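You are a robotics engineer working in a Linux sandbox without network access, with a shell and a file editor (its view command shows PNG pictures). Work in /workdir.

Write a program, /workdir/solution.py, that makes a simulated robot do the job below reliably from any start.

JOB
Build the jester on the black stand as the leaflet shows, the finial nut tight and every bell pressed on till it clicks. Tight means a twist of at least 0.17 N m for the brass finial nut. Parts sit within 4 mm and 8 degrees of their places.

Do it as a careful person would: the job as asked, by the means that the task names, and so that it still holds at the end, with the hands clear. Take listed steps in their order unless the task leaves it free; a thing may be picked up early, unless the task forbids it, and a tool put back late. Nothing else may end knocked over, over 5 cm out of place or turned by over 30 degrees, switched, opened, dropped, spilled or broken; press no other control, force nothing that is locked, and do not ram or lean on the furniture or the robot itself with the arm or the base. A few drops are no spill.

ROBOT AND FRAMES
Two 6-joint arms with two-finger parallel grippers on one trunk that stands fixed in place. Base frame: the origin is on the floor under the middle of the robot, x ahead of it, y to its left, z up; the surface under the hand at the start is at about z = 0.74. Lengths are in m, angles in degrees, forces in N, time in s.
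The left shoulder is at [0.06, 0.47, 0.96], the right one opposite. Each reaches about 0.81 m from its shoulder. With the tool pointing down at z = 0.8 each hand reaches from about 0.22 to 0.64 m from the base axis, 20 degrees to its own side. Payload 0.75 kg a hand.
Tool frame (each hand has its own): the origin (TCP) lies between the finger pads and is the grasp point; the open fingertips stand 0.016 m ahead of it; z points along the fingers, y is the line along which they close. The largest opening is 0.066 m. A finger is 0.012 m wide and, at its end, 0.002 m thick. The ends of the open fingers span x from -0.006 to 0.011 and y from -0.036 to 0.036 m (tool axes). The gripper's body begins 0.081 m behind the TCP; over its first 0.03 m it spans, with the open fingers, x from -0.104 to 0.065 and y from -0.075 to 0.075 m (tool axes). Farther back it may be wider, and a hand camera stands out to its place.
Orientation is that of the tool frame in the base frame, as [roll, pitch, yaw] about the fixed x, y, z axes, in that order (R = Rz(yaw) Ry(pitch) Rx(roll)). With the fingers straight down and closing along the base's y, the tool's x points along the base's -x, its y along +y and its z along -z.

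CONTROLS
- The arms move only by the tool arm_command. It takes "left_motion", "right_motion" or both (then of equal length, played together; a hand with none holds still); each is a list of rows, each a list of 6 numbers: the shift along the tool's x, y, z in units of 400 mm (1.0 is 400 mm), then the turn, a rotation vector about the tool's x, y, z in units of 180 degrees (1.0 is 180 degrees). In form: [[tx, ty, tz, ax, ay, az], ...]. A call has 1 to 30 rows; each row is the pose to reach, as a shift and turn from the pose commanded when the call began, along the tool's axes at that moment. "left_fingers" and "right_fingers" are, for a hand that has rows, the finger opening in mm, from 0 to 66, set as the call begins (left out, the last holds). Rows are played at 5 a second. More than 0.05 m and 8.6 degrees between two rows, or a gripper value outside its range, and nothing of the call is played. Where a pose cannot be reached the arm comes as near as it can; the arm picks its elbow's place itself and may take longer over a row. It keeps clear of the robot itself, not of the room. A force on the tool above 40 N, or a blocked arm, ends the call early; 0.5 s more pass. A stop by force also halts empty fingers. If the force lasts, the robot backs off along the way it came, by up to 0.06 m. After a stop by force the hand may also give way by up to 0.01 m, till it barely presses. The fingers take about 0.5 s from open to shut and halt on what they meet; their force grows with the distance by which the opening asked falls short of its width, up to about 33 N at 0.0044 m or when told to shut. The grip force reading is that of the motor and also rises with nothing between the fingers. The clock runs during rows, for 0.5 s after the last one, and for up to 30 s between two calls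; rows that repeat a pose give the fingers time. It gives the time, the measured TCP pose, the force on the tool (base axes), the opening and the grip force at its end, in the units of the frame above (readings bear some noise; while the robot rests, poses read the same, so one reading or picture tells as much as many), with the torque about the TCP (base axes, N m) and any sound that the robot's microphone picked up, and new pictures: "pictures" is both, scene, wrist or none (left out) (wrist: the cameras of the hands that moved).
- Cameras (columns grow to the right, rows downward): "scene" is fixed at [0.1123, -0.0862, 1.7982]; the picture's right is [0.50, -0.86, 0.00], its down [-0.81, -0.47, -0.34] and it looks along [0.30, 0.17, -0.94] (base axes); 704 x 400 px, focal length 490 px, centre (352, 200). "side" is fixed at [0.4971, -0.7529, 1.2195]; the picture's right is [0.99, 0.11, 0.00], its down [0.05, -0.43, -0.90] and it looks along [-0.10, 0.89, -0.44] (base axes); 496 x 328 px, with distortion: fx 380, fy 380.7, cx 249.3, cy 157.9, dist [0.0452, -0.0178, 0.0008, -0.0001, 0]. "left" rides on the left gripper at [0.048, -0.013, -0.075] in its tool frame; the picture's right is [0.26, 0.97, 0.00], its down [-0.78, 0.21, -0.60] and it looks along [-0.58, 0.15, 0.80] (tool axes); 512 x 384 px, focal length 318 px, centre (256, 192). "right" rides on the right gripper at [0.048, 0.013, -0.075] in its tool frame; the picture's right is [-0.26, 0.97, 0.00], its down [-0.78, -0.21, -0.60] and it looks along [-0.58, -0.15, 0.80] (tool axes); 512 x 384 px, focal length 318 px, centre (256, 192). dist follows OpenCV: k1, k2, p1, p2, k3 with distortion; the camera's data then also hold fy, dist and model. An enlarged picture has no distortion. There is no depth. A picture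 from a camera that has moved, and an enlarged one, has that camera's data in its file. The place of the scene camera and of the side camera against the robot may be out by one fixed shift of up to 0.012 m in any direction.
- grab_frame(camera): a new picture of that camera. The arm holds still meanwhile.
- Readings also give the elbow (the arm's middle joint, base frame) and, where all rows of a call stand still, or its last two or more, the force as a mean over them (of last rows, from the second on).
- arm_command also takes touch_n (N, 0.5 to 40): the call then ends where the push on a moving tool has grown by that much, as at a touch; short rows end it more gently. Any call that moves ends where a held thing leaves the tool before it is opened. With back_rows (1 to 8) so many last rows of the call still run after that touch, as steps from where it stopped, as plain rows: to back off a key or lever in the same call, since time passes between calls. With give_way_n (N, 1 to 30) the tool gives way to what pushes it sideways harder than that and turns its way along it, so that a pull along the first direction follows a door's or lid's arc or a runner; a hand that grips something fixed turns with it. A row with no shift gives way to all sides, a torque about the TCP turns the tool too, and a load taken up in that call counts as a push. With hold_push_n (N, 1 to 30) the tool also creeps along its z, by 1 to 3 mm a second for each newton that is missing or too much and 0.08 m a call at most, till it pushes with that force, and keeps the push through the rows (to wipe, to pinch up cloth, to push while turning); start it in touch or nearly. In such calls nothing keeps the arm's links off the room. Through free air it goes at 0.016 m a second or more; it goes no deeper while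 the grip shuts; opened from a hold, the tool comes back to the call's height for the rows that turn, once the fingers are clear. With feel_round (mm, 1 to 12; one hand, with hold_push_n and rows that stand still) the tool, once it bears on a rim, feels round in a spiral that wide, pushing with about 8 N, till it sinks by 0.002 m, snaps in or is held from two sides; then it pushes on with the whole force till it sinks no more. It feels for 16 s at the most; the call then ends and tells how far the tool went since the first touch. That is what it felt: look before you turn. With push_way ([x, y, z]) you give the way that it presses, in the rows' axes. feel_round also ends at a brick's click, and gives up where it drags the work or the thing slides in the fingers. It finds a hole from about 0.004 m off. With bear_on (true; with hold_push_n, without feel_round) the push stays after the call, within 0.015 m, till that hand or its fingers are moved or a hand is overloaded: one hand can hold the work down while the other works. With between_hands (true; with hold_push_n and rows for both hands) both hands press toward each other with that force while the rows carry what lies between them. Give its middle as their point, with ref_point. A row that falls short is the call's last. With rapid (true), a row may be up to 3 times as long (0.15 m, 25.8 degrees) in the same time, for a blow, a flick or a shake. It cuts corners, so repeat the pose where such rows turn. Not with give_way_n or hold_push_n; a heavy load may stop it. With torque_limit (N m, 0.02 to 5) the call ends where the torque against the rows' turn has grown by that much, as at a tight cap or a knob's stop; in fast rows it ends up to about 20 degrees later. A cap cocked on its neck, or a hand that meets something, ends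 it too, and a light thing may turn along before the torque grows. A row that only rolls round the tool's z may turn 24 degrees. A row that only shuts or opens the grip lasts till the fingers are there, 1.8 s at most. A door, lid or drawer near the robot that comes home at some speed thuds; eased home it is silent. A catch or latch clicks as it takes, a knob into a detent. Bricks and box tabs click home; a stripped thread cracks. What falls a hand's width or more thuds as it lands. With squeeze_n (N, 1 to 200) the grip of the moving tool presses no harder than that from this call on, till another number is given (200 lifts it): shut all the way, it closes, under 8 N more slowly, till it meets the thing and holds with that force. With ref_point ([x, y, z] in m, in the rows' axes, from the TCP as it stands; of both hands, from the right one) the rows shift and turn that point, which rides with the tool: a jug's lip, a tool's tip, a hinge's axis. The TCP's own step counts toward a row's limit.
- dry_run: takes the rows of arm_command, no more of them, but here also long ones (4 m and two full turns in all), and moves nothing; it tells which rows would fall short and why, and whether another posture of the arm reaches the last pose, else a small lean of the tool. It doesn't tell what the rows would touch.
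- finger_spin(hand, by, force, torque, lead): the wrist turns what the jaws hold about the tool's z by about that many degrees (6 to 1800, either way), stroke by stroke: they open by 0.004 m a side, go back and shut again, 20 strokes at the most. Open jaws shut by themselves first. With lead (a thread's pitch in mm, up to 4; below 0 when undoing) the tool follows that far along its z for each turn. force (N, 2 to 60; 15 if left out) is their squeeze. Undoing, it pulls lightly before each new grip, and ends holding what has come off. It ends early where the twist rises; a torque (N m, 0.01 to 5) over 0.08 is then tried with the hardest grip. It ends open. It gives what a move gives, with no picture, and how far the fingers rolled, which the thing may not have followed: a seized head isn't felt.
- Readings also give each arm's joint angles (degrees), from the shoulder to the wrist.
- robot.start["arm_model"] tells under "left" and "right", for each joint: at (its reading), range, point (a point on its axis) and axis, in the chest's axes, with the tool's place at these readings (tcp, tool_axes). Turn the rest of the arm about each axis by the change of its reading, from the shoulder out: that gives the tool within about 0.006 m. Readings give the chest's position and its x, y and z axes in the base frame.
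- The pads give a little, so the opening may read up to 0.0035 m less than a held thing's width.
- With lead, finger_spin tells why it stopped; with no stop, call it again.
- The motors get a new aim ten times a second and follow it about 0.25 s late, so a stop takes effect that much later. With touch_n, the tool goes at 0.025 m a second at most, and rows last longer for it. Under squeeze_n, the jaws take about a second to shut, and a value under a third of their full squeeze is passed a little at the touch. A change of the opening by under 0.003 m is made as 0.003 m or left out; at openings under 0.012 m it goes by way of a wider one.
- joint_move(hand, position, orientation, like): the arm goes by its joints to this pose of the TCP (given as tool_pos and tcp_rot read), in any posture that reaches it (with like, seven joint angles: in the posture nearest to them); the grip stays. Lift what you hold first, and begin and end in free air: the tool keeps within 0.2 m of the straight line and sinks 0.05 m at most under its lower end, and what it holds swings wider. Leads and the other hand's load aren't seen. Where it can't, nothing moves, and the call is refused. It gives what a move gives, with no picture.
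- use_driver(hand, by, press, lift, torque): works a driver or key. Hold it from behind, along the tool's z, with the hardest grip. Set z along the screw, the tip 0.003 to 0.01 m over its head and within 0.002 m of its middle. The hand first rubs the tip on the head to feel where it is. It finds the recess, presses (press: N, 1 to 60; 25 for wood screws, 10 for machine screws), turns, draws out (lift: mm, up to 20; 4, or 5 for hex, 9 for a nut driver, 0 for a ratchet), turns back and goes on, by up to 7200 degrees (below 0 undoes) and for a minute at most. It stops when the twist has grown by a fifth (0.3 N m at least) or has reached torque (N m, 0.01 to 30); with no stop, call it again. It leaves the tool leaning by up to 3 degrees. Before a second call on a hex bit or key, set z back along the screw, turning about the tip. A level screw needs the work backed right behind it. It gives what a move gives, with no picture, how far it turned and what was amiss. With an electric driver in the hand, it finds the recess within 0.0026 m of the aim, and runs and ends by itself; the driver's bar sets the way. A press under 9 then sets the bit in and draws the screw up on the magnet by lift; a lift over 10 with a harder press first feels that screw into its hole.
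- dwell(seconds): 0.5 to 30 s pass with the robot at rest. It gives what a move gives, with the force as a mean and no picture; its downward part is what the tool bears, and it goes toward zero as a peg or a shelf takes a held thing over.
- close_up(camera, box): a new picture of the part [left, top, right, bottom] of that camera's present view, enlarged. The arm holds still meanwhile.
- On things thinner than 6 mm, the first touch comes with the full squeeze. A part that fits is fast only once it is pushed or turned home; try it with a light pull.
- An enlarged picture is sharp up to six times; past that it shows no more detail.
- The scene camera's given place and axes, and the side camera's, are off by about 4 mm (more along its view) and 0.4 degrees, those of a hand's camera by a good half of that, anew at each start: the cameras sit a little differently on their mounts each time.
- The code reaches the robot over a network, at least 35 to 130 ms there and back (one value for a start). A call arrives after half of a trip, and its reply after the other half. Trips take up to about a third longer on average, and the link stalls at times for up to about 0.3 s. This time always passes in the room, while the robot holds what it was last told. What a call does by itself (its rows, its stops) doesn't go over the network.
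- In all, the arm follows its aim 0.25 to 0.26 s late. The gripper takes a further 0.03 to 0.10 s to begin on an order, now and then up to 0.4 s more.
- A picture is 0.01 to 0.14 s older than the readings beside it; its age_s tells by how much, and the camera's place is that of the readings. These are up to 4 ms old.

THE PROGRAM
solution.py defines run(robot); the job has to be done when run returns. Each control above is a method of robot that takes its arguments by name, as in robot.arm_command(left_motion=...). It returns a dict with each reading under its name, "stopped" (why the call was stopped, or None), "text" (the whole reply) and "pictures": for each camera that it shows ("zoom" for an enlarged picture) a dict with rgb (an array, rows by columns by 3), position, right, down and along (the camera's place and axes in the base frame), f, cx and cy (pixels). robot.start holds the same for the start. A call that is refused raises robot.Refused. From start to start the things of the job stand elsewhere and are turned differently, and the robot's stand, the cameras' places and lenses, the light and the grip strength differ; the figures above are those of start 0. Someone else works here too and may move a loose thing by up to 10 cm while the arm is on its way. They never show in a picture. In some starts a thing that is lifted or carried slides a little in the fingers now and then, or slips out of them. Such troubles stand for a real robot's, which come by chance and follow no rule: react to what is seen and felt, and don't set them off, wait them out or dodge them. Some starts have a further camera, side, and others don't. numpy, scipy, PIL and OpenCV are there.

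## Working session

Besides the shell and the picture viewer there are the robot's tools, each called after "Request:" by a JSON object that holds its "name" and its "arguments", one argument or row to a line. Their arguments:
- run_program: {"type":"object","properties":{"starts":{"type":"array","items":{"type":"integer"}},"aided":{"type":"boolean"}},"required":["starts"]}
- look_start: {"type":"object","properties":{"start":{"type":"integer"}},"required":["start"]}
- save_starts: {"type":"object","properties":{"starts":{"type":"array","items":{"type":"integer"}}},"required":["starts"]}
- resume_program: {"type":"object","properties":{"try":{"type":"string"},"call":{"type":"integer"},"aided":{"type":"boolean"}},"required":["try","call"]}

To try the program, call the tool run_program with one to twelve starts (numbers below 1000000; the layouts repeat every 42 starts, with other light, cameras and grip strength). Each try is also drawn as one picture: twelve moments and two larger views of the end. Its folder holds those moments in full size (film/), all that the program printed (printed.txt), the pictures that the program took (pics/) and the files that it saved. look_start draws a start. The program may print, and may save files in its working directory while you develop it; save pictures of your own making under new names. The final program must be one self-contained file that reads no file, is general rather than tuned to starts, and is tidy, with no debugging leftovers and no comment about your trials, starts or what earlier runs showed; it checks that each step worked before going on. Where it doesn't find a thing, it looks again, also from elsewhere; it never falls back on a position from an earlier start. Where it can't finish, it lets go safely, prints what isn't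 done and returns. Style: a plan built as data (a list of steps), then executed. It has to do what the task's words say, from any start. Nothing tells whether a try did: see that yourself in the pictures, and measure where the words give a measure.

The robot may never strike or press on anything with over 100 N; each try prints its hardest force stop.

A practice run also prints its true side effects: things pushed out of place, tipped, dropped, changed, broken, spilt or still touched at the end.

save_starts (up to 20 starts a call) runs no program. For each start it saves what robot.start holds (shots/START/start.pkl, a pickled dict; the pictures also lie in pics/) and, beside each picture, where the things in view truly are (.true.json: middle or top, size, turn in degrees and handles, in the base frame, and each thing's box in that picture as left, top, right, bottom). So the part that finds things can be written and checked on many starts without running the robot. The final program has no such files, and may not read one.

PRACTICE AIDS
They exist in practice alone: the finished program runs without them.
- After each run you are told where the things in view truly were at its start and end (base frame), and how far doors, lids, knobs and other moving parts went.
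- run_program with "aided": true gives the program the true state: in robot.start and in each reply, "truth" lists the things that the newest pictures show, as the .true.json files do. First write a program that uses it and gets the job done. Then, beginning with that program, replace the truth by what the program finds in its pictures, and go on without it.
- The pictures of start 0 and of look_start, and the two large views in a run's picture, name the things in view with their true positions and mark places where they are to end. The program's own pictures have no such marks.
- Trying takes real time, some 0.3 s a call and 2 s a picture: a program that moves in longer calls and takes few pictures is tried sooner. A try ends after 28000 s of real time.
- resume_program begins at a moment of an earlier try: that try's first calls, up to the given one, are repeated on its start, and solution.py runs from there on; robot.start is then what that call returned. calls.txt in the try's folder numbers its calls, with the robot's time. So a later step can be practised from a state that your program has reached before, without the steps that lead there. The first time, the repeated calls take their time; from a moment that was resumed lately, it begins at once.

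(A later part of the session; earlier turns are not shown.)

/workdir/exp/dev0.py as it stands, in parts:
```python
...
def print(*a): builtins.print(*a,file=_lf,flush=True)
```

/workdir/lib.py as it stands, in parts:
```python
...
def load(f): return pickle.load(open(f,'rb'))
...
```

```bash
cd /workdir && cat src/f_arm.py exp/dev0.py exp/e7.py lib.py mont.py plot.py
```

```text
# ---------------------------------------------------------------- driving an arm

class Arm:
    """Moves one arm along joint paths, making up for the friction in its joints."""

    def __init__(self, robot, side):
        self.robot, self.side = robot, side
        start = robot.start
        self.chain = Chain(start['arm_model'][side], np.round(start['chest position'], 3))
        self.sign = start['arm_model'][side]['axis'][0][2]
        self.note(start)
        self.chain.mount = inverse(self.chain.tool(self.q)) @ stated_pose(start['pictures'][side])
        self.aim = self.q
        self.lag = np.zeros(6)
        self.bias = np.zeros(6)
        self.gain = np.ones(3)
        self.sightings = []
        self.held = None
        self.grip = None

    def note(self, reply):
        self.reply = reply
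        angles = Rotation.from_euler('xyz', reply[self.side + '_tcp_rot'], degrees=True)
        self.q = self.chain.read_joints(frame(angles.as_rotvec(), reply[self.side + '_tool_pos']))
        self.width = reply[self.side + '_gripper_width']
        self.force = np.array(reply[self.side + '_force'])
        return reply

    @property
    def pose(self):
        return self.chain.tool(self.q)

    def take_aim(self):
        """Commands the present pose outright, so that the commanded pose is known again."""
        pose = self.chain.tool(self.q, true=False)
        self.aim, self.lag = self.q, np.zeros(6)
        self.note(self.robot.joint_move(
            hand=self.side, position=origin(pose).tolist(), like=self.reply[self.side + '_joint angles'],
            orientation=Rotation.from_matrix(pose[:3, :3]).as_euler('xyz', degrees=True).tolist()))

    def play(self, aims, opening=None, **options):
        """Sends joint aims as rows; returns the words of the replies."""
        aims = self.paced([self.aim] + list(aims), 0.045, 8 * DEG)
        if opening is not None:
            options[self.side + '_fingers'] = float(np.clip(opening / MM, 0, 66))
        words = ''
        for first in range(0, len(aims), 30):
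            batch = aims[first:first + 30]
            moves = inverse(self.chain.tool(self.aim, true=False)) @ self.chain.tool(batch, true=False)
            options[self.side + '_motion'] = np.hstack([origin(moves) / 0.4, rotvec_of(moves) / np.pi]).tolist()
            words += self.note(self.robot.arm_command(**options))['text']
            self.aim = batch[-1]
            if self.reply['stopped']:
                self.aim, self.lag = self.q, np.zeros(6)
                raise Setback('the %s arm was stopped: %s' % (self.side, self.reply['stopped']))
        return words

    def paced(self, path, length, angle):
        """The path after its first point, in steps no longer than given."""
        steps = []
        for a, b in zip(path, path[1:]):
            poses = self.chain.tool(np.linspace(a, b, 9))
            pieces = 8 * gap(poses[:-1], poses[1:])
            count = max(norm(pieces[:, :3], axis=1).max() / length, norm(pieces[:, 3:], axis=1).max() / angle,
                        abs(b - a).max() / angle)
            steps.extend(np.linspace(a, b, int(count) + 2)[1:])
        return np.array(steps)

    def dead_band(self, q):
        """How far the aim leads each joint when it turns backward, and when it turns forward."""
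        frames = self.chain.frames(q)
        load = norm(((origin(frames[3]) + origin(frames[6])) / 2 - self.chain.shoulder)[:2])
        return np.array([[-0.16, -0.9 - 3.1 * load, -0.75, -0.2, -0.18, -0.2],
                         [0.16, -0.17, -0.05, 0.2, 0.18, 0.2]]) * DEG + self.bias

    def led(self, path):
        """Aims that make the joints follow the path in spite of their friction."""
        aims, last = [], self.aim - self.lag
        for q in path:
            backward, forward = self.dead_band(q)
            self.lag = np.where(q > last + 1e-5, forward, np.where(q < last - 1e-5, backward, self.lag))
            aims.append(q + self.lag)
            last = q
        return aims

    def follow(self, path, pace=0.04, rest=1, **options):
        steps = list(self.paced([self.aim - self.lag] + list(path), pace, 7.5 * DEG))
        return self.play(self.led(steps + steps[-1:] * rest), **options)

    def slide(self, by, pace=0.008, **options):
        """Moves straight on from the pose last asked for."""
        start = self.chain.tool(self.aim - self.lag)
        shares = np.linspace(0, 1, int(norm(by) / pace) + 2)[1:, None]
        return self.follow(self.chain.joints(shift(shares * by) @ start), **options)

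    def fingers(self, opening, rows=4, **options):
        return self.play([self.aim] * rows, opening, **options)

    def settle(self, pose, point=(0, 0, 0), within=0.4 * MM, tries=5):
        """Comes down on a pose with each joint turning one known way, until a point of the tool is in line."""
        q = self.chain.joints(pose)
        run_up = np.array([0.4, 0.7, 1.0, -1.0, -1.5, 1.0]) * DEG
        for attempt in range(tries):
            self.follow([q - run_up * share for share in (1.2, 1.2, 1, 0.6, 0.3, 0.12, 0.03, 0)])
            self.bias = np.clip(self.bias + (q - self.q) * (0.5 if attempt else 0.7), -DEG, DEG)
            miss = norm((carry(self.pose, point) - carry(pose, point))[:2])
            if miss < within:
                break
        return miss
import pickle,builtins,time
from PIL import Image
np.set_printoptions(linewidth=200,suppress=True,precision=2)
_lf=open('log.txt','w')
def print(*a): builtins.print(*a,file=_lf,flush=True)
def run(robot):
    P={t['name'].split()[-1]:np.array(t['centre']) for t in robot.start['truth']}
    A={h:Arm(robot,h) for h in ('left','right')}; D={}
    d=robot.start['pictures']['scene']; mat,_=find_mat(Picture(d,stated_pose(d)))
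    park={'left':np.array([50,-10,100,0,80,0])*DEG,'right':np.array([-50,-10,100,0,80,0])*DEG}
    for h,a in A.items(): a.take_aim(); a.follow([park[h]])
    def look(h,c,az,tilt,dist,name,half=None,roll=0,ray=(0,-.3,1),w=66):
        a=A[h]; ch=a.chain; c=np.array(c); R=tool_axes(azimuth(c-ch.shoulder)+az*DEG,tilt*DEG,roll*DEG)
        T=shift(c-carry(R@ch.lens,dist*unit(ray)))@R; q=ch.joints(T)
        if leeway(q)<0 or norm(gap(T,ch.tool(q)))>1e-3: print('skip',name,q/DEG); return
        up=lambda q:ch.joints(shift(Z*max(0,.96-ch.tool(q)[2,3]))@ch.tool(q))
        a.follow([up(a.q),up(q),q],rest=4,opening=w*MM)
        d=robot.grab_frame(camera=h)['pictures'][h]; q=ch.read_joints(stated_pose(d)@inverse(ch.mount)); cam,J=ch.predict(q)
        r=locate_on_grid(Picture(d,cam),mat,J@ch.covariance@J.T+READING_NOISE)
        if r: a.sightings.append((q,*r)); ch.calibrate(a.sightings); print(name,gap(cam@inverse(ch.lens),r[0]@inverse(ch.lens))/([MM]*3+[DEG]*3))
        D[name]=dict(h=h,q=q,qt=a.q,pics=[d],grid=r,other={k:(b.q,b.width) for k,b in A.items()})
        if half:
            u,v=np.clip(Picture(d,ch.predict(q)[0]).project(c),[half,half*.75],[512-half,384-half*.75])
            D[name]['pics'].append(robot.close_up(camera=h,box=[int(x) for x in (u-half,v-half*.75,u+half,v+half*.75)])['pictures']['zoom'])
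        Image.fromarray(D[name]['pics'][-1]['rgb']).save(name+'.png')
    for h,c in (('left',[.5,.36,.75]),('right',[.4,-.16,.75])):
        for k,(az,t,r) in enumerate(((0,-15,0),(60,-10,0),(-60,0,0),(30,20,100),(-30,20,-100))): look(h,c,az,t,.33,f'c_{h}{k}',roll=r,ray=(0,0,1))
        A[h].follow([park[h]])
    for n,d in (('ruff',.2),('frill',.2),('head',.19),('crown',.21),('nut',.2)):
        for k,(az,t,r) in enumerate(((0,-10,0),(40,25,0),(-30,30,0),(0,10,150),(0,10,-100))):
            look('left',P[n],az,t,d,f'o_{n}{k}',half=48 if n=='nut' else 128 if n=='ruff' else 80,roll=r)
    for k,(az,t,z,d,hf) in enumerate(((0,0,.9,.16,48),(30,30,.9,.16,48),(-20,45,.89,.16,48),(0,35,.79,.27,100),(30,10,.79,.3,100),(-20,55,.89,.16,48))):
        look('left',[*P['stand'][:2],z],az,t,d,f'o_stand{k}',half=hf)
    A['left'].follow([park['left']])
    for i,c in enumerate(([.586,-.026,.756],[.589,-.097,.756],[.513,-.301,.752])):
        for k,(az,t,r) in enumerate(((0,25,0),(-25,35,0),(25,35,0),(0,30,150),(0,30,-120))):
            look('right',c,az,t,.19,f'o_horn{i}{k}',half=100,roll=r)
    for i,c in enumerate(([.324,-.088,.76],[.438,-.259,.759],[.34,-.336,.748])):
        for k,(az,t,r) in enumerate(((0,0,0),(-50,30,0),(35,42,0),(120,15,0),(-120,15,0))):
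            look('right',c,az,t,.16,f'o_bell{i}{k}',half=44,roll=r)
    for k,(az,t,z,d,hf) in enumerate(((20,45,.89,.16,48),(20,35,.79,.27,100))):
        look('right',[*P['stand'][:2],z],az,t,d,f'o_stand{k+6}',half=hf)
    for k,(az,w) in enumerate(((-45,66),(-45,16),(45,16),(0,66),(-135,16))):
        a=A['left']; a.follow([a.chain.joints(shift([.46,.14,1.02])@tool_axes(az*DEG,0))],opening=w*MM,rest=3)
        look('right',[.46,.14,1.03],0,60,.18,f'o_hand{k}a',half=100)
        look('right',[.46,.14,1.10],0,62,.3,f'o_hand{k}b',half=160,ray=(0,-.1,1))
        pic=robot.start['pictures']['side']; u,v=Picture(pic,stated_pose(pic)).project(np.array([.46,.14,1.1])); v=int(max(v-50,0)); u=int(u)
        z=robot.close_up(camera='side',box=[u-75,v,u+75,v+100])['pictures']['zoom']; Image.fromarray(z['rgb']).save(f'o_side{k}.png'); D[f'side{k}']=dict(pics=[z],other={k:(b.q,b.width) for k,b in A.items()})
    pickle.dump(dict(D=D,mat=mat,cal={h:(a.chain.__dict__,a.sightings) for h,a in A.items()}),open('D.pkl','wb'))
import glob,pickle,sys,time,os
for _f in sorted(glob.glob('/workdir/src/?_*.py')): exec(compile(open(_f).read(),_f,'exec'))
from mont import mont
from plot import panel
from PIL import Image
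np.set_printoptions(linewidth=200,suppress=True,precision=2)
def load(f): return pickle.load(open(f,'rb'))
def readpose(r,h): return frame(Rotation.from_euler('xyz',r[h+'_tcp_rot'],degrees=True).as_rotvec(),r[h+'_tool_pos'])
import sys
from PIL import Image
def mont(files,out,cols,scale=1.0):
    ims=[Image.open(f).convert('RGB') if isinstance(f,str) else Image.fromarray(f) for f in files]
    w=max(i.width for i in ims);h=max(i.height for i in ims)
    rows=(len(ims)+cols-1)//cols
    M=Image.new('RGB',(w*cols,h*rows))
    for k,i in enumerate(ims): M.paste(i,((k%cols)*w,(k//cols)*h))
    if scale!=1: M=M.resize((int(M.width*scale),int(M.height*scale)),Image.LANCZOS)
    M.save(out)
if __name__=='__main__':
    mont(sys.argv[4:],sys.argv[1],int(sys.argv[2]),float(sys.argv[3]))
import numpy as np,cv2
COL=[(220,0,0),(0,150,0),(0,0,230),(200,120,0),(160,0,160),(0,150,150),(0,0,0),(120,120,120)]
def panel(series,title='',w=330,h=250,line=False):
    im=np.full((h,w,3),255,np.uint8)
    X=np.concatenate([np.ravel(s[0]) for s in series]);Y=np.concatenate([np.ravel(s[1]) for s in series])
    x0,x1,y0,y1=X.min(),X.max()+1e-9,Y.min(),Y.max()+1e-9
    f=lambda x,y:(int(10+(x-x0)/(x1-x0)*(w-20)),int(h-15-(y-y0)/(y1-y0)*(h-35)))
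    cv2.line(im,f(x0,0),f(x1,0),(200,200,200)) if y0<0<y1 else 0
    for k,(x,y) in enumerate(series):
        pts=[f(a,b) for a,b in zip(x,y)]
        for p in pts: cv2.circle(im,p,2,COL[k%8],-1)
        if line: cv2.polylines(im,[np.array(pts)],False,COL[k%8])
    cv2.putText(im,f'{title} x[{x0:.3g},{x1:.3g}] y[{y0:.3g},{y1:.3g}]',(2,12),0,.38,(0,0,0),1,cv2.LINE_AA); cv2.rectangle(im,(0,0),(w-1,h-1),(0,0,0))
    return im
```

View /workdir/v/m1.png

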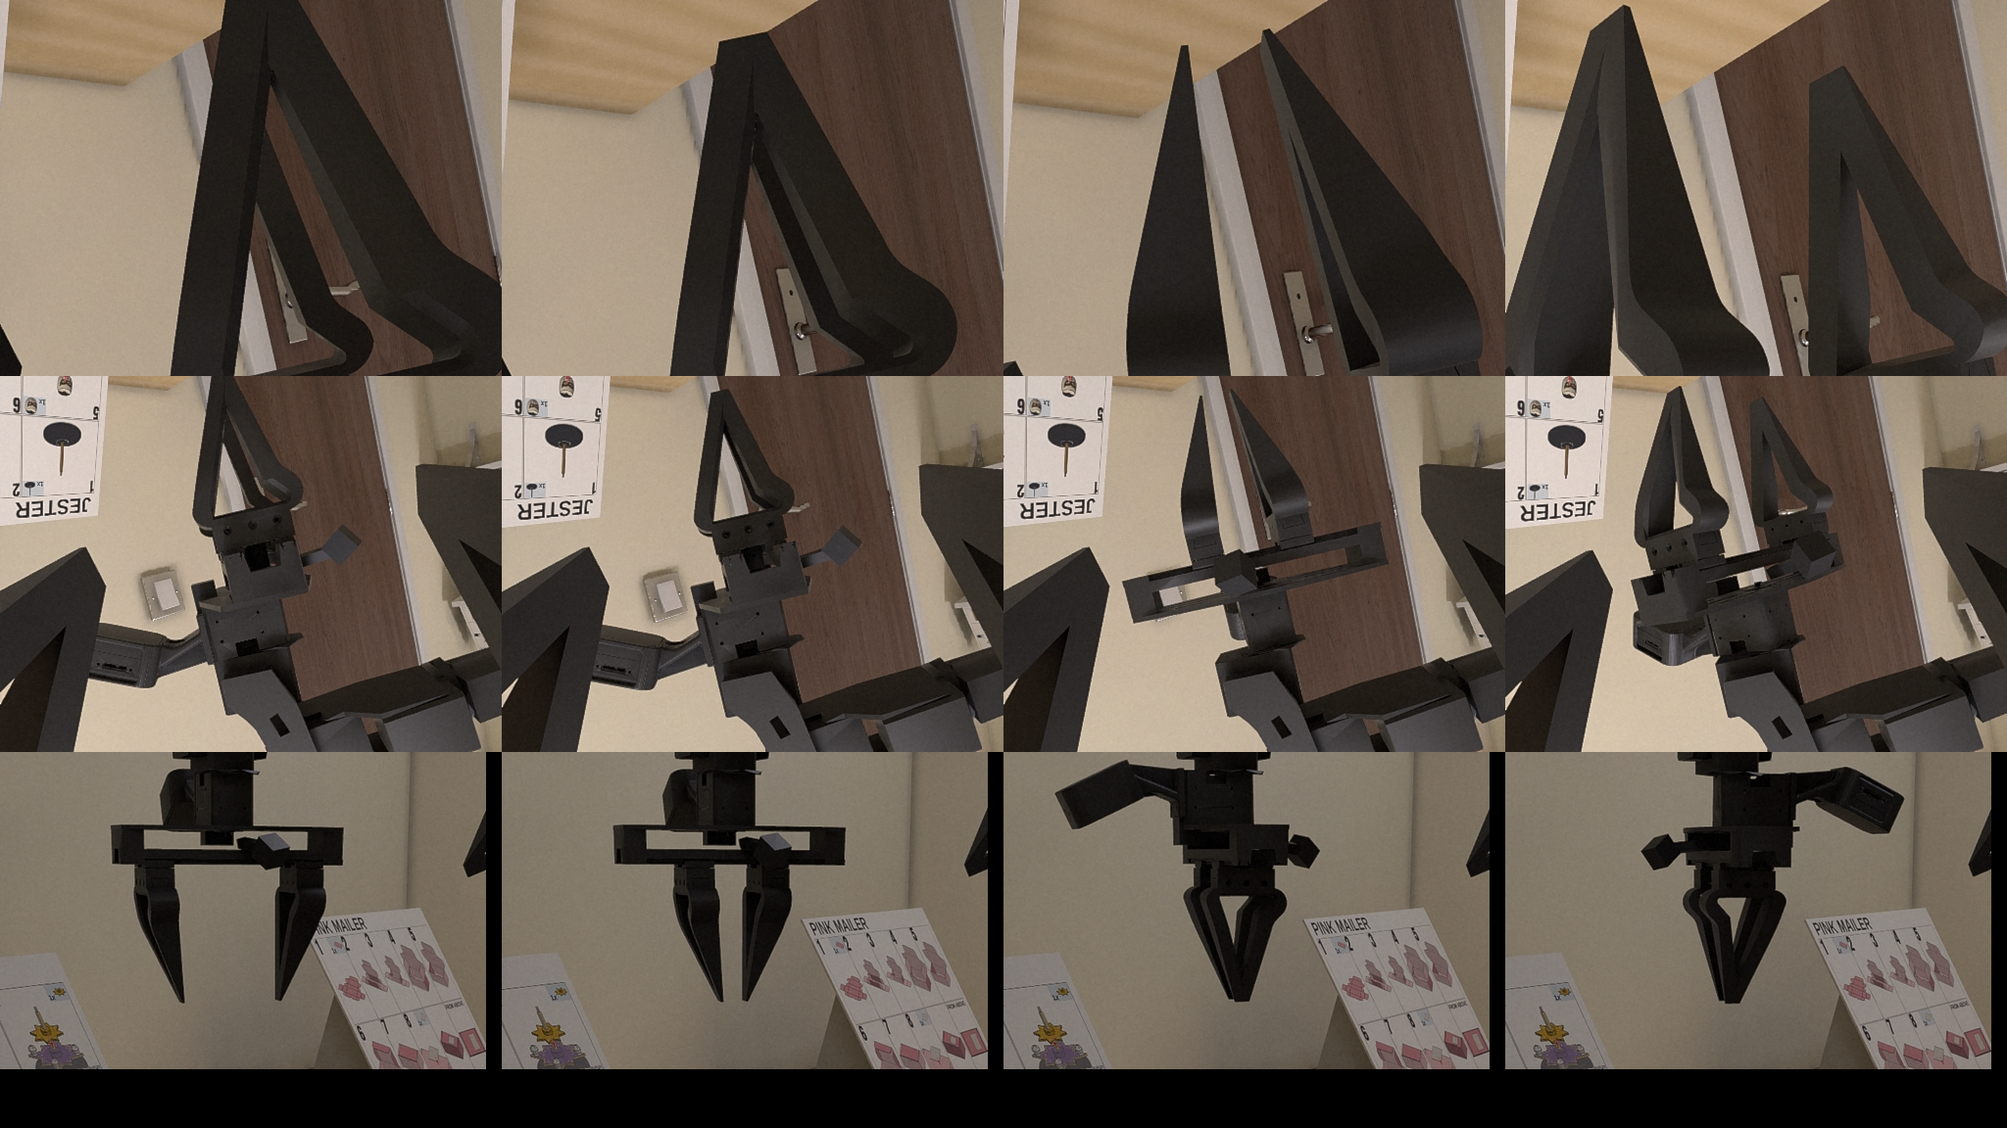

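View /workdir/v/m2.png

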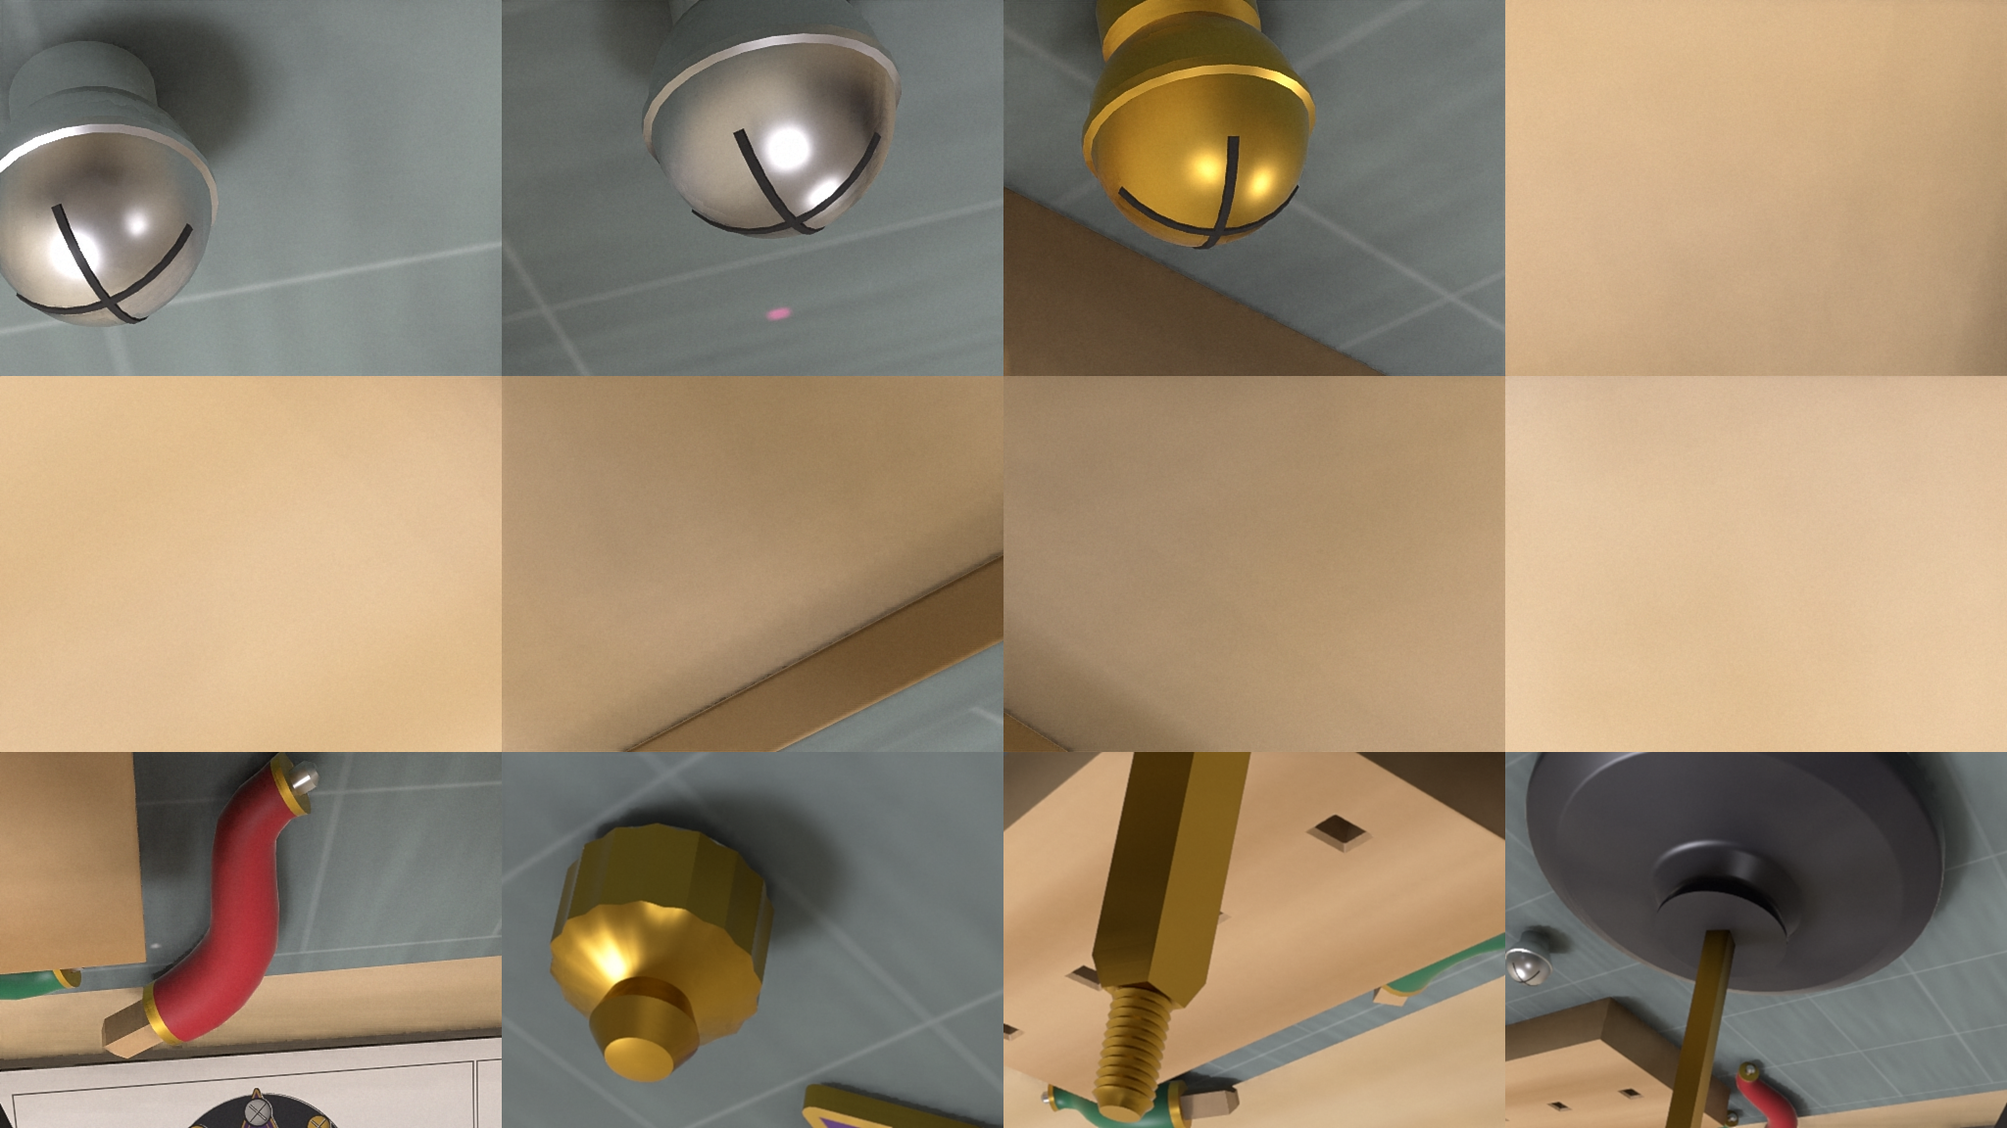

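```bash
cd /workdir/runs/009_start3 && python3 ../../mont.py ../../v/m3.png 4 0.95 o_ruff0.png o_ruff1.png o_frill0.png o_frill1.png o_head0.png o_head1.png o_head2.png o_head3.png o_crown0.png o_crown1.png o_nut0.png o_stand0.png; ls *.png | tr '\n' ' '
```

```text
c_left0.png c_left1.png c_left2.png c_left3.png c_left4.png c_right0.png c_right1.png c_right2.png c_right3.png c_right4.png film.png o_bell00.png o_bell01.png o_bell02.png o_bell03.png o_bell04.png o_bell10.png o_bell11.png o_bell12.png o_bell13.png o_bell14.png o_bell20.png o_bell21.png o_bell22.png o_bell23.png o_bell24.png o_crown0.png o_crown1.png o_crown2.png o_crown3.png o_crown4.png o_frill0.png o_frill1.png o_frill2.png o_frill3.png o_frill4.png o_hand0a.png o_hand0b.png o_hand1a.png o_hand1b.png o_hand2a.png o_hand2b.png o_hand3a.png o_hand3b.png o_hand4a.png o_hand4b.png o_head0.png o_head1.png o_head2.png o_head3.png o_head4.png o_horn00.png o_horn01.png o_horn02.png o_horn03.png o_horn04.png o_horn10.png o_horn11.png o_horn12.png o_horn13.png o_horn14.png o_horn20.png o_horn21.png o_horn22.png o_horn23.png o_horn24.png o_nut0.png o_nut1.png o_nut2.png o_nut3.png o_nut4.png o_ruff0.png o_ruff1.png o_ruff2.png o_ruff3.png o_ruff4.png o_side0.png o_side1.png o_side2.png o_side3.png o_side4.png o_stand0.png o_stand1.png o_stand2.png o_stand3.png o_stand4.png o_stand5.png o_stand6.png o_stand7.png 
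```

View /workdir/v/m3.png

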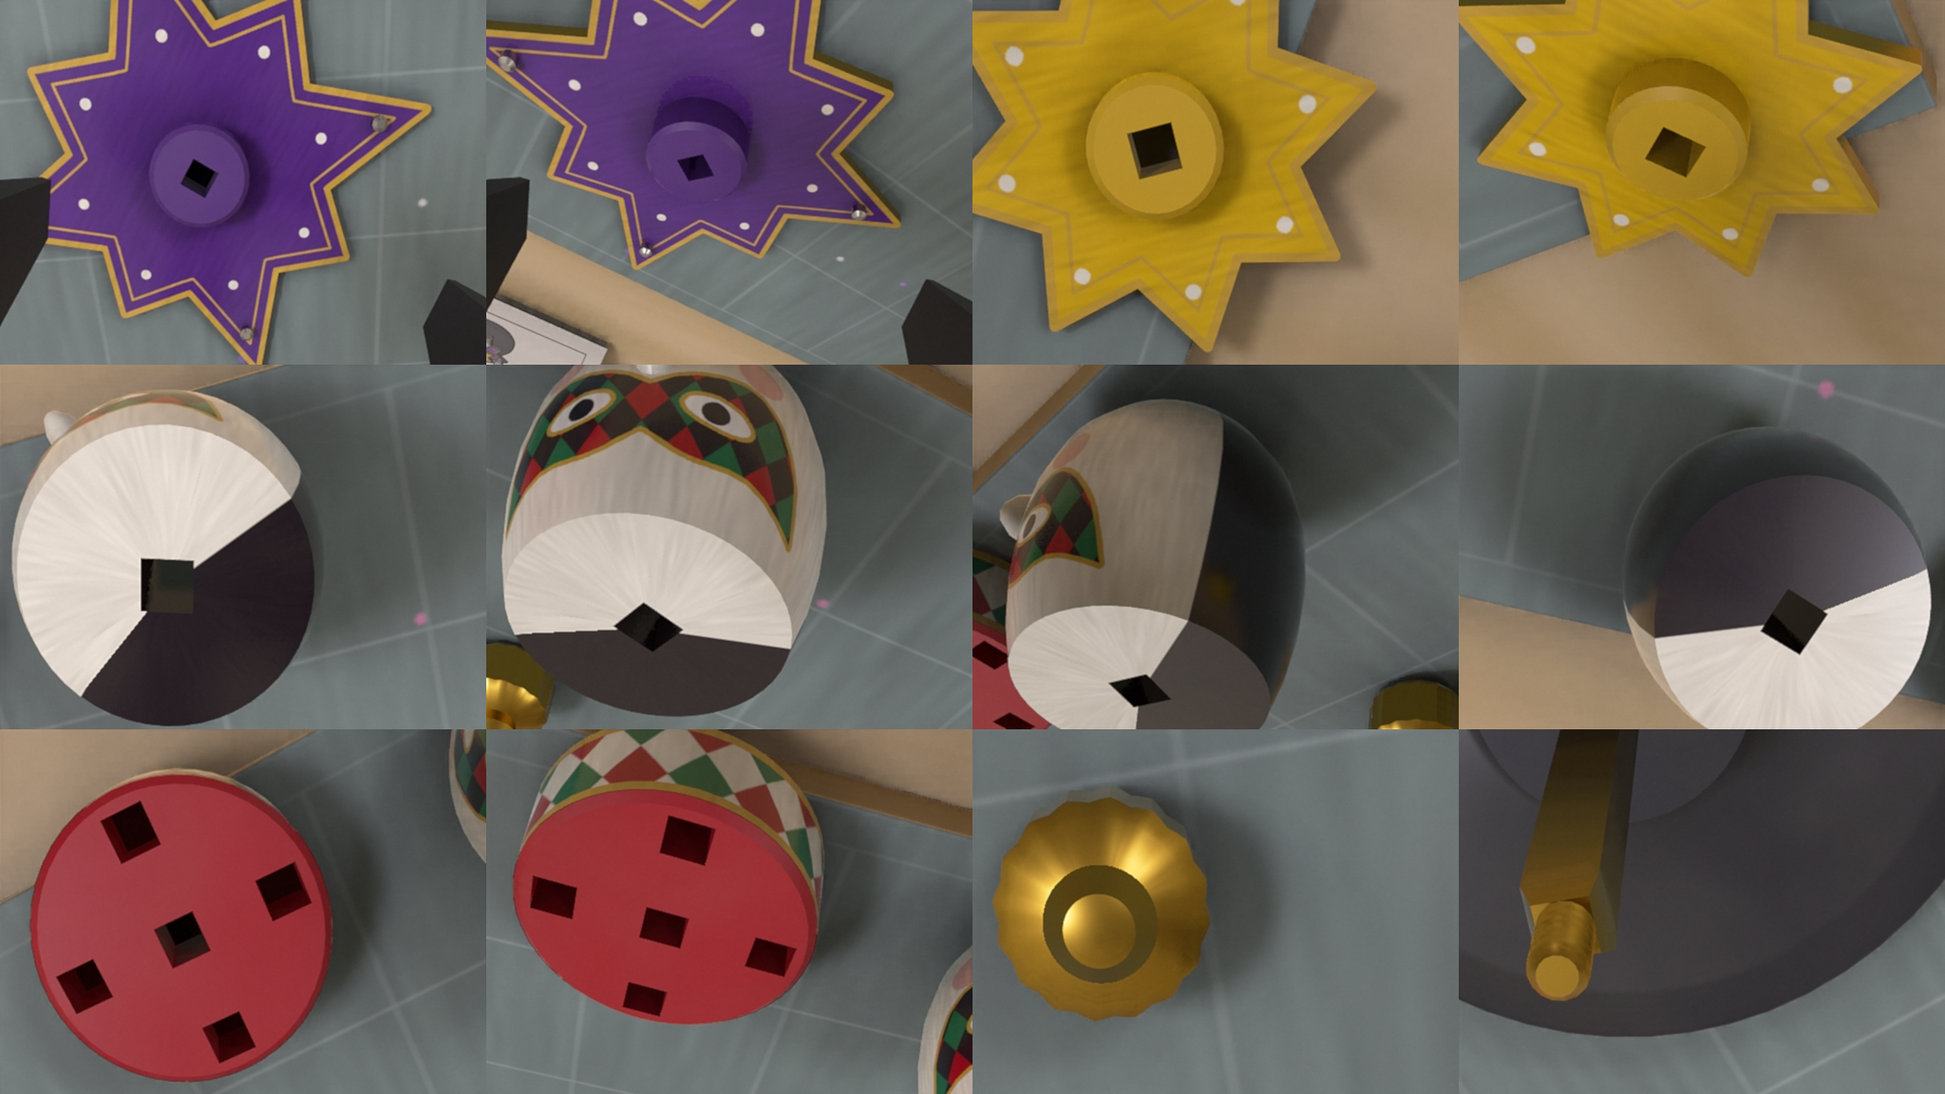

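```bash
cd /workdir/runs/009_start3 && python3 ../../mont.py ../../v/m4.png 4 0.95 o_horn00.png o_horn01.png o_horn02.png o_horn03.png o_horn10.png o_horn11.png o_horn12.png o_horn14.png o_horn20.png o_horn21.png o_horn22.png o_horn23.png; cat log.txt | head -80 | cut -c1-70 | paste - - ; python3 - <<'E'
import json,glob
for t in json.load(open(glob.glob('/workdir/shots/3/**/*scene.true.json',recursive=True)[0]))['things'] if isinstance(json.load(open(glob.glob('/workdir/shots/3/**/*scene.true.json',recursive=True)[0])),dict) else json.load(open(glob.glob('/workdir/shots/3/**/*scene.true.json',recursive=True)[0])): print(t)
E
```

```text
c_left0 [ -4.4  -12.88  -1.99  -0.6   -1.47  -0.73]	c_left1 [-1.15 -0.58  0.54 -0.02 -0.08 -0.01]
c_left2 [-0.86  0.21  0.7   0.43  0.07  0.04]	c_left3 [ 0.92 -1.16  0.52  0.08  0.11 -0.05]
c_left4 [-0.25  0.3  -0.28  0.   -0.04 -0.02]	c_right0 [-6.61 -9.12 -0.99  4.63  0.97 -0.56]
c_right1 [-0.26  1.44  0.1  -0.25  0.27  0.02]	c_right2 [-1.46  0.08  0.13  0.06 -0.24 -0.01]
c_right3 [-0.04  1.05 -0.37 -0.15 -0.02 -0.05]	c_right4 [-0.52  0.64 -0.78  0.03 -0.19  0.05]
o_ruff0 [-0.31 -0.05 -0.71 -0.04  0.03  0.01]	o_ruff1 [ 0.09  0.2   0.55 -0.1   0.08 -0.13]
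o_ruff2 [-0.05  0.44 -0.33  0.02  0.06 -0.07]	o_ruff3 [ 0.38  0.17  0.2  -0.03  0.13  0.01]
o_ruff4 [-0.14 -0.16 -0.08  0.04  0.01  0.01]	o_frill0 [0.37 0.25 0.21 0.03 0.03 0.01]
o_frill1 [-0.11  0.19  0.13 -0.06  0.05 -0.09]	o_frill2 [-0.2   0.14  0.48 -0.    0.01  0.  ]
o_frill3 [ 0.13 -0.13  0.19  0.02  0.11  0.04]	o_frill4 [ 0.18  0.6  -0.76 -0.06  0.05 -0.28]
o_head0 [ 0.15 -0.08 -0.15 -0.03 -0.04 -0.02]	o_head1 [-0.58  0.17 -0.36  0.04 -0.14 -0.05]
o_head2 [-0.1  -0.18 -0.3   0.01 -0.14  0.04]	o_head3 [-0.06  0.25 -0.46 -0.15 -0.01  0.02]
o_head4 [-0.06  0.1  -0.   -0.03 -0.05  0.02]	o_crown0 [ 0.27 -0.11  0.15 -0.02  0.12 -0.01]
o_crown1 [-0.56  0.08  0.34 -0.02  0.01 -0.02]	o_crown2 [ 0.28 -0.28 -0.41 -0.04 -0.13 -0.03]
o_crown3 [-0.1   0.05 -0.11 -0.05 -0.08  0.06]	o_crown4 [-0.03 -0.07  0.22  0.01  0.   -0.03]
o_nut0 [ 0.24 -0.12 -0.15  0.    0.    0.  ]	o_nut1 [ 0.11  0.24  0.1   0.   -0.03 -0.03]
o_nut2 [-0.09  0.05 -0.14 -0.05 -0.08 -0.  ]	o_nut3 [ 0.17  0.04  0.04 -0.02  0.03  0.  ]
o_nut4 [ 0.02  0.09  0.36 -0.05  0.04  0.02]	o_stand0 [-0.71 -0.19 -0.37  0.03 -0.11  0.05]
o_stand1 [-0.53 -0.15 -0.1   0.02 -0.11  0.  ]	o_stand2 [-0.1  -0.12  0.24  0.06  0.03  0.02]
o_stand3 [ 0.05  0.06 -0.83 -0.1  -0.09 -0.09]	o_stand4 [ 0.59  0.27  0.05 -0.02  0.11 -0.  ]
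o_horn00 [-0.06  1.08 -0.33  0.09 -0.1   0.02]	o_horn01 [ 0.16 -0.42  0.8   0.04  0.03  0.01]
o_horn02 [ 0.4   0.2   0.67  0.05 -0.23  0.04]	o_horn03 [-1.02 -0.45 -0.53  0.08 -0.04  0.04]
o_horn04 [-0.05 -0.07 -0.53  0.14  0.1  -0.06]	o_horn10 [ 0.17  0.47  0.33 -0.15  0.07 -0.05]
o_horn11 [ 0.72 -0.19 -0.34  0.06  0.    0.14]	o_horn12 [ 0.33 -0.01  0.79 -0.19  0.31 -0.06]
o_horn13 [-0.18  0.66  0.33 -0.16 -0.07  0.03]	o_horn14 [ 0.52  0.04 -0.57  0.05  0.23  0.06]
o_horn22 [-1.18  0.02 -0.01  0.06 -0.21 -0.09]	o_horn23 [ 0.11 -0.08 -0.1  -0.06  0.03 -0.  ]
o_horn24 [-0.23 -0.42  0.17 -0.02 -0.13 -0.07]	o_bell00 [ 0.47 -0.44  0.3   0.09  0.12  0.02]
o_bell01 [ 0.42 -0.4   0.05  0.01  0.08  0.05]	o_bell02 [-0.31  0.02 -0.58  0.02 -0.16 -0.02]
o_bell03 [-0.7  -0.02 -0.14 -0.09 -0.29  0.02]	o_bell04 [-0.14  0.2  -0.37 -0.11 -0.12 -0.02]
o_bell10 [-0.07  0.13  0.02  0.01 -0.1   0.02]	o_bell11 [-0.02  0.76  0.31 -0.3   0.19 -0.26]
o_bell12 [-0.37 -0.03 -0.28  0.18 -0.11 -0.02]	o_bell13 [ 0.13  0.02  0.32 -0.02 -0.12 -0.05]
o_bell14 [-0.12 -0.15 -0.56 -0.01  0.01  0.04]	o_bell20 [-0.03 -0.03 -0.55  0.24 -0.1  -0.05]
o_bell21 [-0.22 -0.25  0.86 -0.03  0.28 -0.04]	o_bell23 [ 0.04  0.14 -0.36  0.09 -0.13 -0.01]
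o_stand6 [ 0.16 -0.2   0.22 -0.06  0.02 -0.01]	o_stand7 [-0.11 -0.27 -0.2   0.07 -0.03  0.04]
{'name': 'black jester stand', 'centre': [0.419, 0.081, 0.827], 'size': [0.14, 0.14, 0.156], 'yaw': -22.0, 'tilt': 0, 'foot_top_z': [0.749, 0.905], 'box': [316, 191, 384, 258]}
{'name': 'purple ruff', 'centre': [0.537, 0.295, 0.757], 'size': [0.114, 0.114, 0.016], 'yaw': -126.0, 'tilt': 0, 'foot_top_z': [0.749, 0.765], 'box': [427, 235, 495, 304]}
{'name': 'yellow frill', 'centre': [0.35, 0.488, 0.755], 'size': [0.088, 0.088, 0.013], 'yaw': -148.0, 'tilt': 0, 'foot_top_z': [0.749, 0.762], 'box': [513, 153, 555, 192]}
{'name': 'masked jester head', 'centre': [0.328, 0.31, 0.777], 'size': [0.056, 0.056, 0.056], 'yaw': -19.0, 'tilt': 0, 'foot_top_z': [0.749, 0.805], 'box': [440, 152, 468, 181]}
{'name': 'harlequin crown', 'centre': [0.322, 0.225, 0.76], 'size': [0.06, 0.06, 0.022], 'yaw': 176.0, 'tilt': 0, 'foot_top_z': [0.749, 0.771], 'box': [397, 157, 427, 187]}
{'name': 'red horn', 'centre': [0.513, -0.301, 0.752], 'size': [0.053, 0.017, 0.083], 'yaw': -119.0, 'tilt': 66, 'foot_top_z': [0.711, 0.793], 'box': [146, 282, 186, 302]}
{'name': 'green horn', 'centre': [0.59, -0.295, 0.752], 'size': [0.053, 0.017, 0.083], 'yaw': -52.0, 'tilt': 78, 'foot_top_z': [0.72, 0.783], 'box': [149, 323, 192, 340]}
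{'name': 'red horn', 'centre': [0.586, -0.026, 0.756], 'size': [0.053, 0.017, 0.083], 'yaw': -145.0, 'tilt': 90, 'foot_top_z': [0.746, 0.767], 'box': [295, 290, 316, 335]}
{'name': 'green horn', 'centre': [0.589, -0.097, 0.756], 'size': [0.053, 0.017, 0.083], 'yaw': 23.0, 'tilt': 89, 'foot_top_z': [0.745, 0.768], 'box': [247, 308, 294, 323]}
{'name': 'brass finial nut', 'centre': [0.426, 0.295, 0.762], 'size': [0.025, 0.025, 0.027], 'yaw': 96.0, 'tilt': 0, 'foot_top_z': [0.749, 0.776], 'box': [446, 209, 459, 222]}
{'name': 'silver bell', 'centre': [0.378, -0.035, 0.76], 'size': [0.019, 0.019, 0.022], 'yaw': -79.0, 'tilt': 0, 'foot_top_z': [0.749, 0.771], 'box': [287, 207, 297, 216]}
{'name': 'gold bell', 'centre': [0.438, -0.259, 0.759], 'size': [0.017, 0.017, 0.02], 'yaw': 37.0, 'tilt': 0, 'foot_top_z': [0.749, 0.769], 'box': [180, 248, 189, 257]}
{'name': 'silver bell', 'centre': [0.424, -0.034, 0.76], 'size': [0.019, 0.019, 0.022], 'yaw': -8.0, 'tilt': 0, 'foot_top_z': [0.749, 0.771], 'box': [289, 228, 299, 238]}
{'name': 'gold bell', 'centre': [0.34, -0.336, 0.748], 'size': [0.017, 0.017, 0.02], 'yaw': 0.0, 'tilt': 90, 'foot_top_z': [0.738, 0.759], 'box': [142, 208, 153, 216]}
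{'name': 'silver bell', 'centre': [0.324, -0.088, 0.76], 'size': [0.019, 0.019, 0.022], 'yaw': 106.0, 'tilt': 0, 'foot_top_z': [0.749, 0.771], 'box': [260, 185, 269, 194]}
{'name': 'gold bell', 'centre': [0.297, 0.039, 0.759], 'size': [0.017, 0.017, 0.02], 'yaw': -172.0, 'tilt': 0, 'foot_top_z': [0.749, 0.769], 'box': [319, 167, 327, 176]}
```

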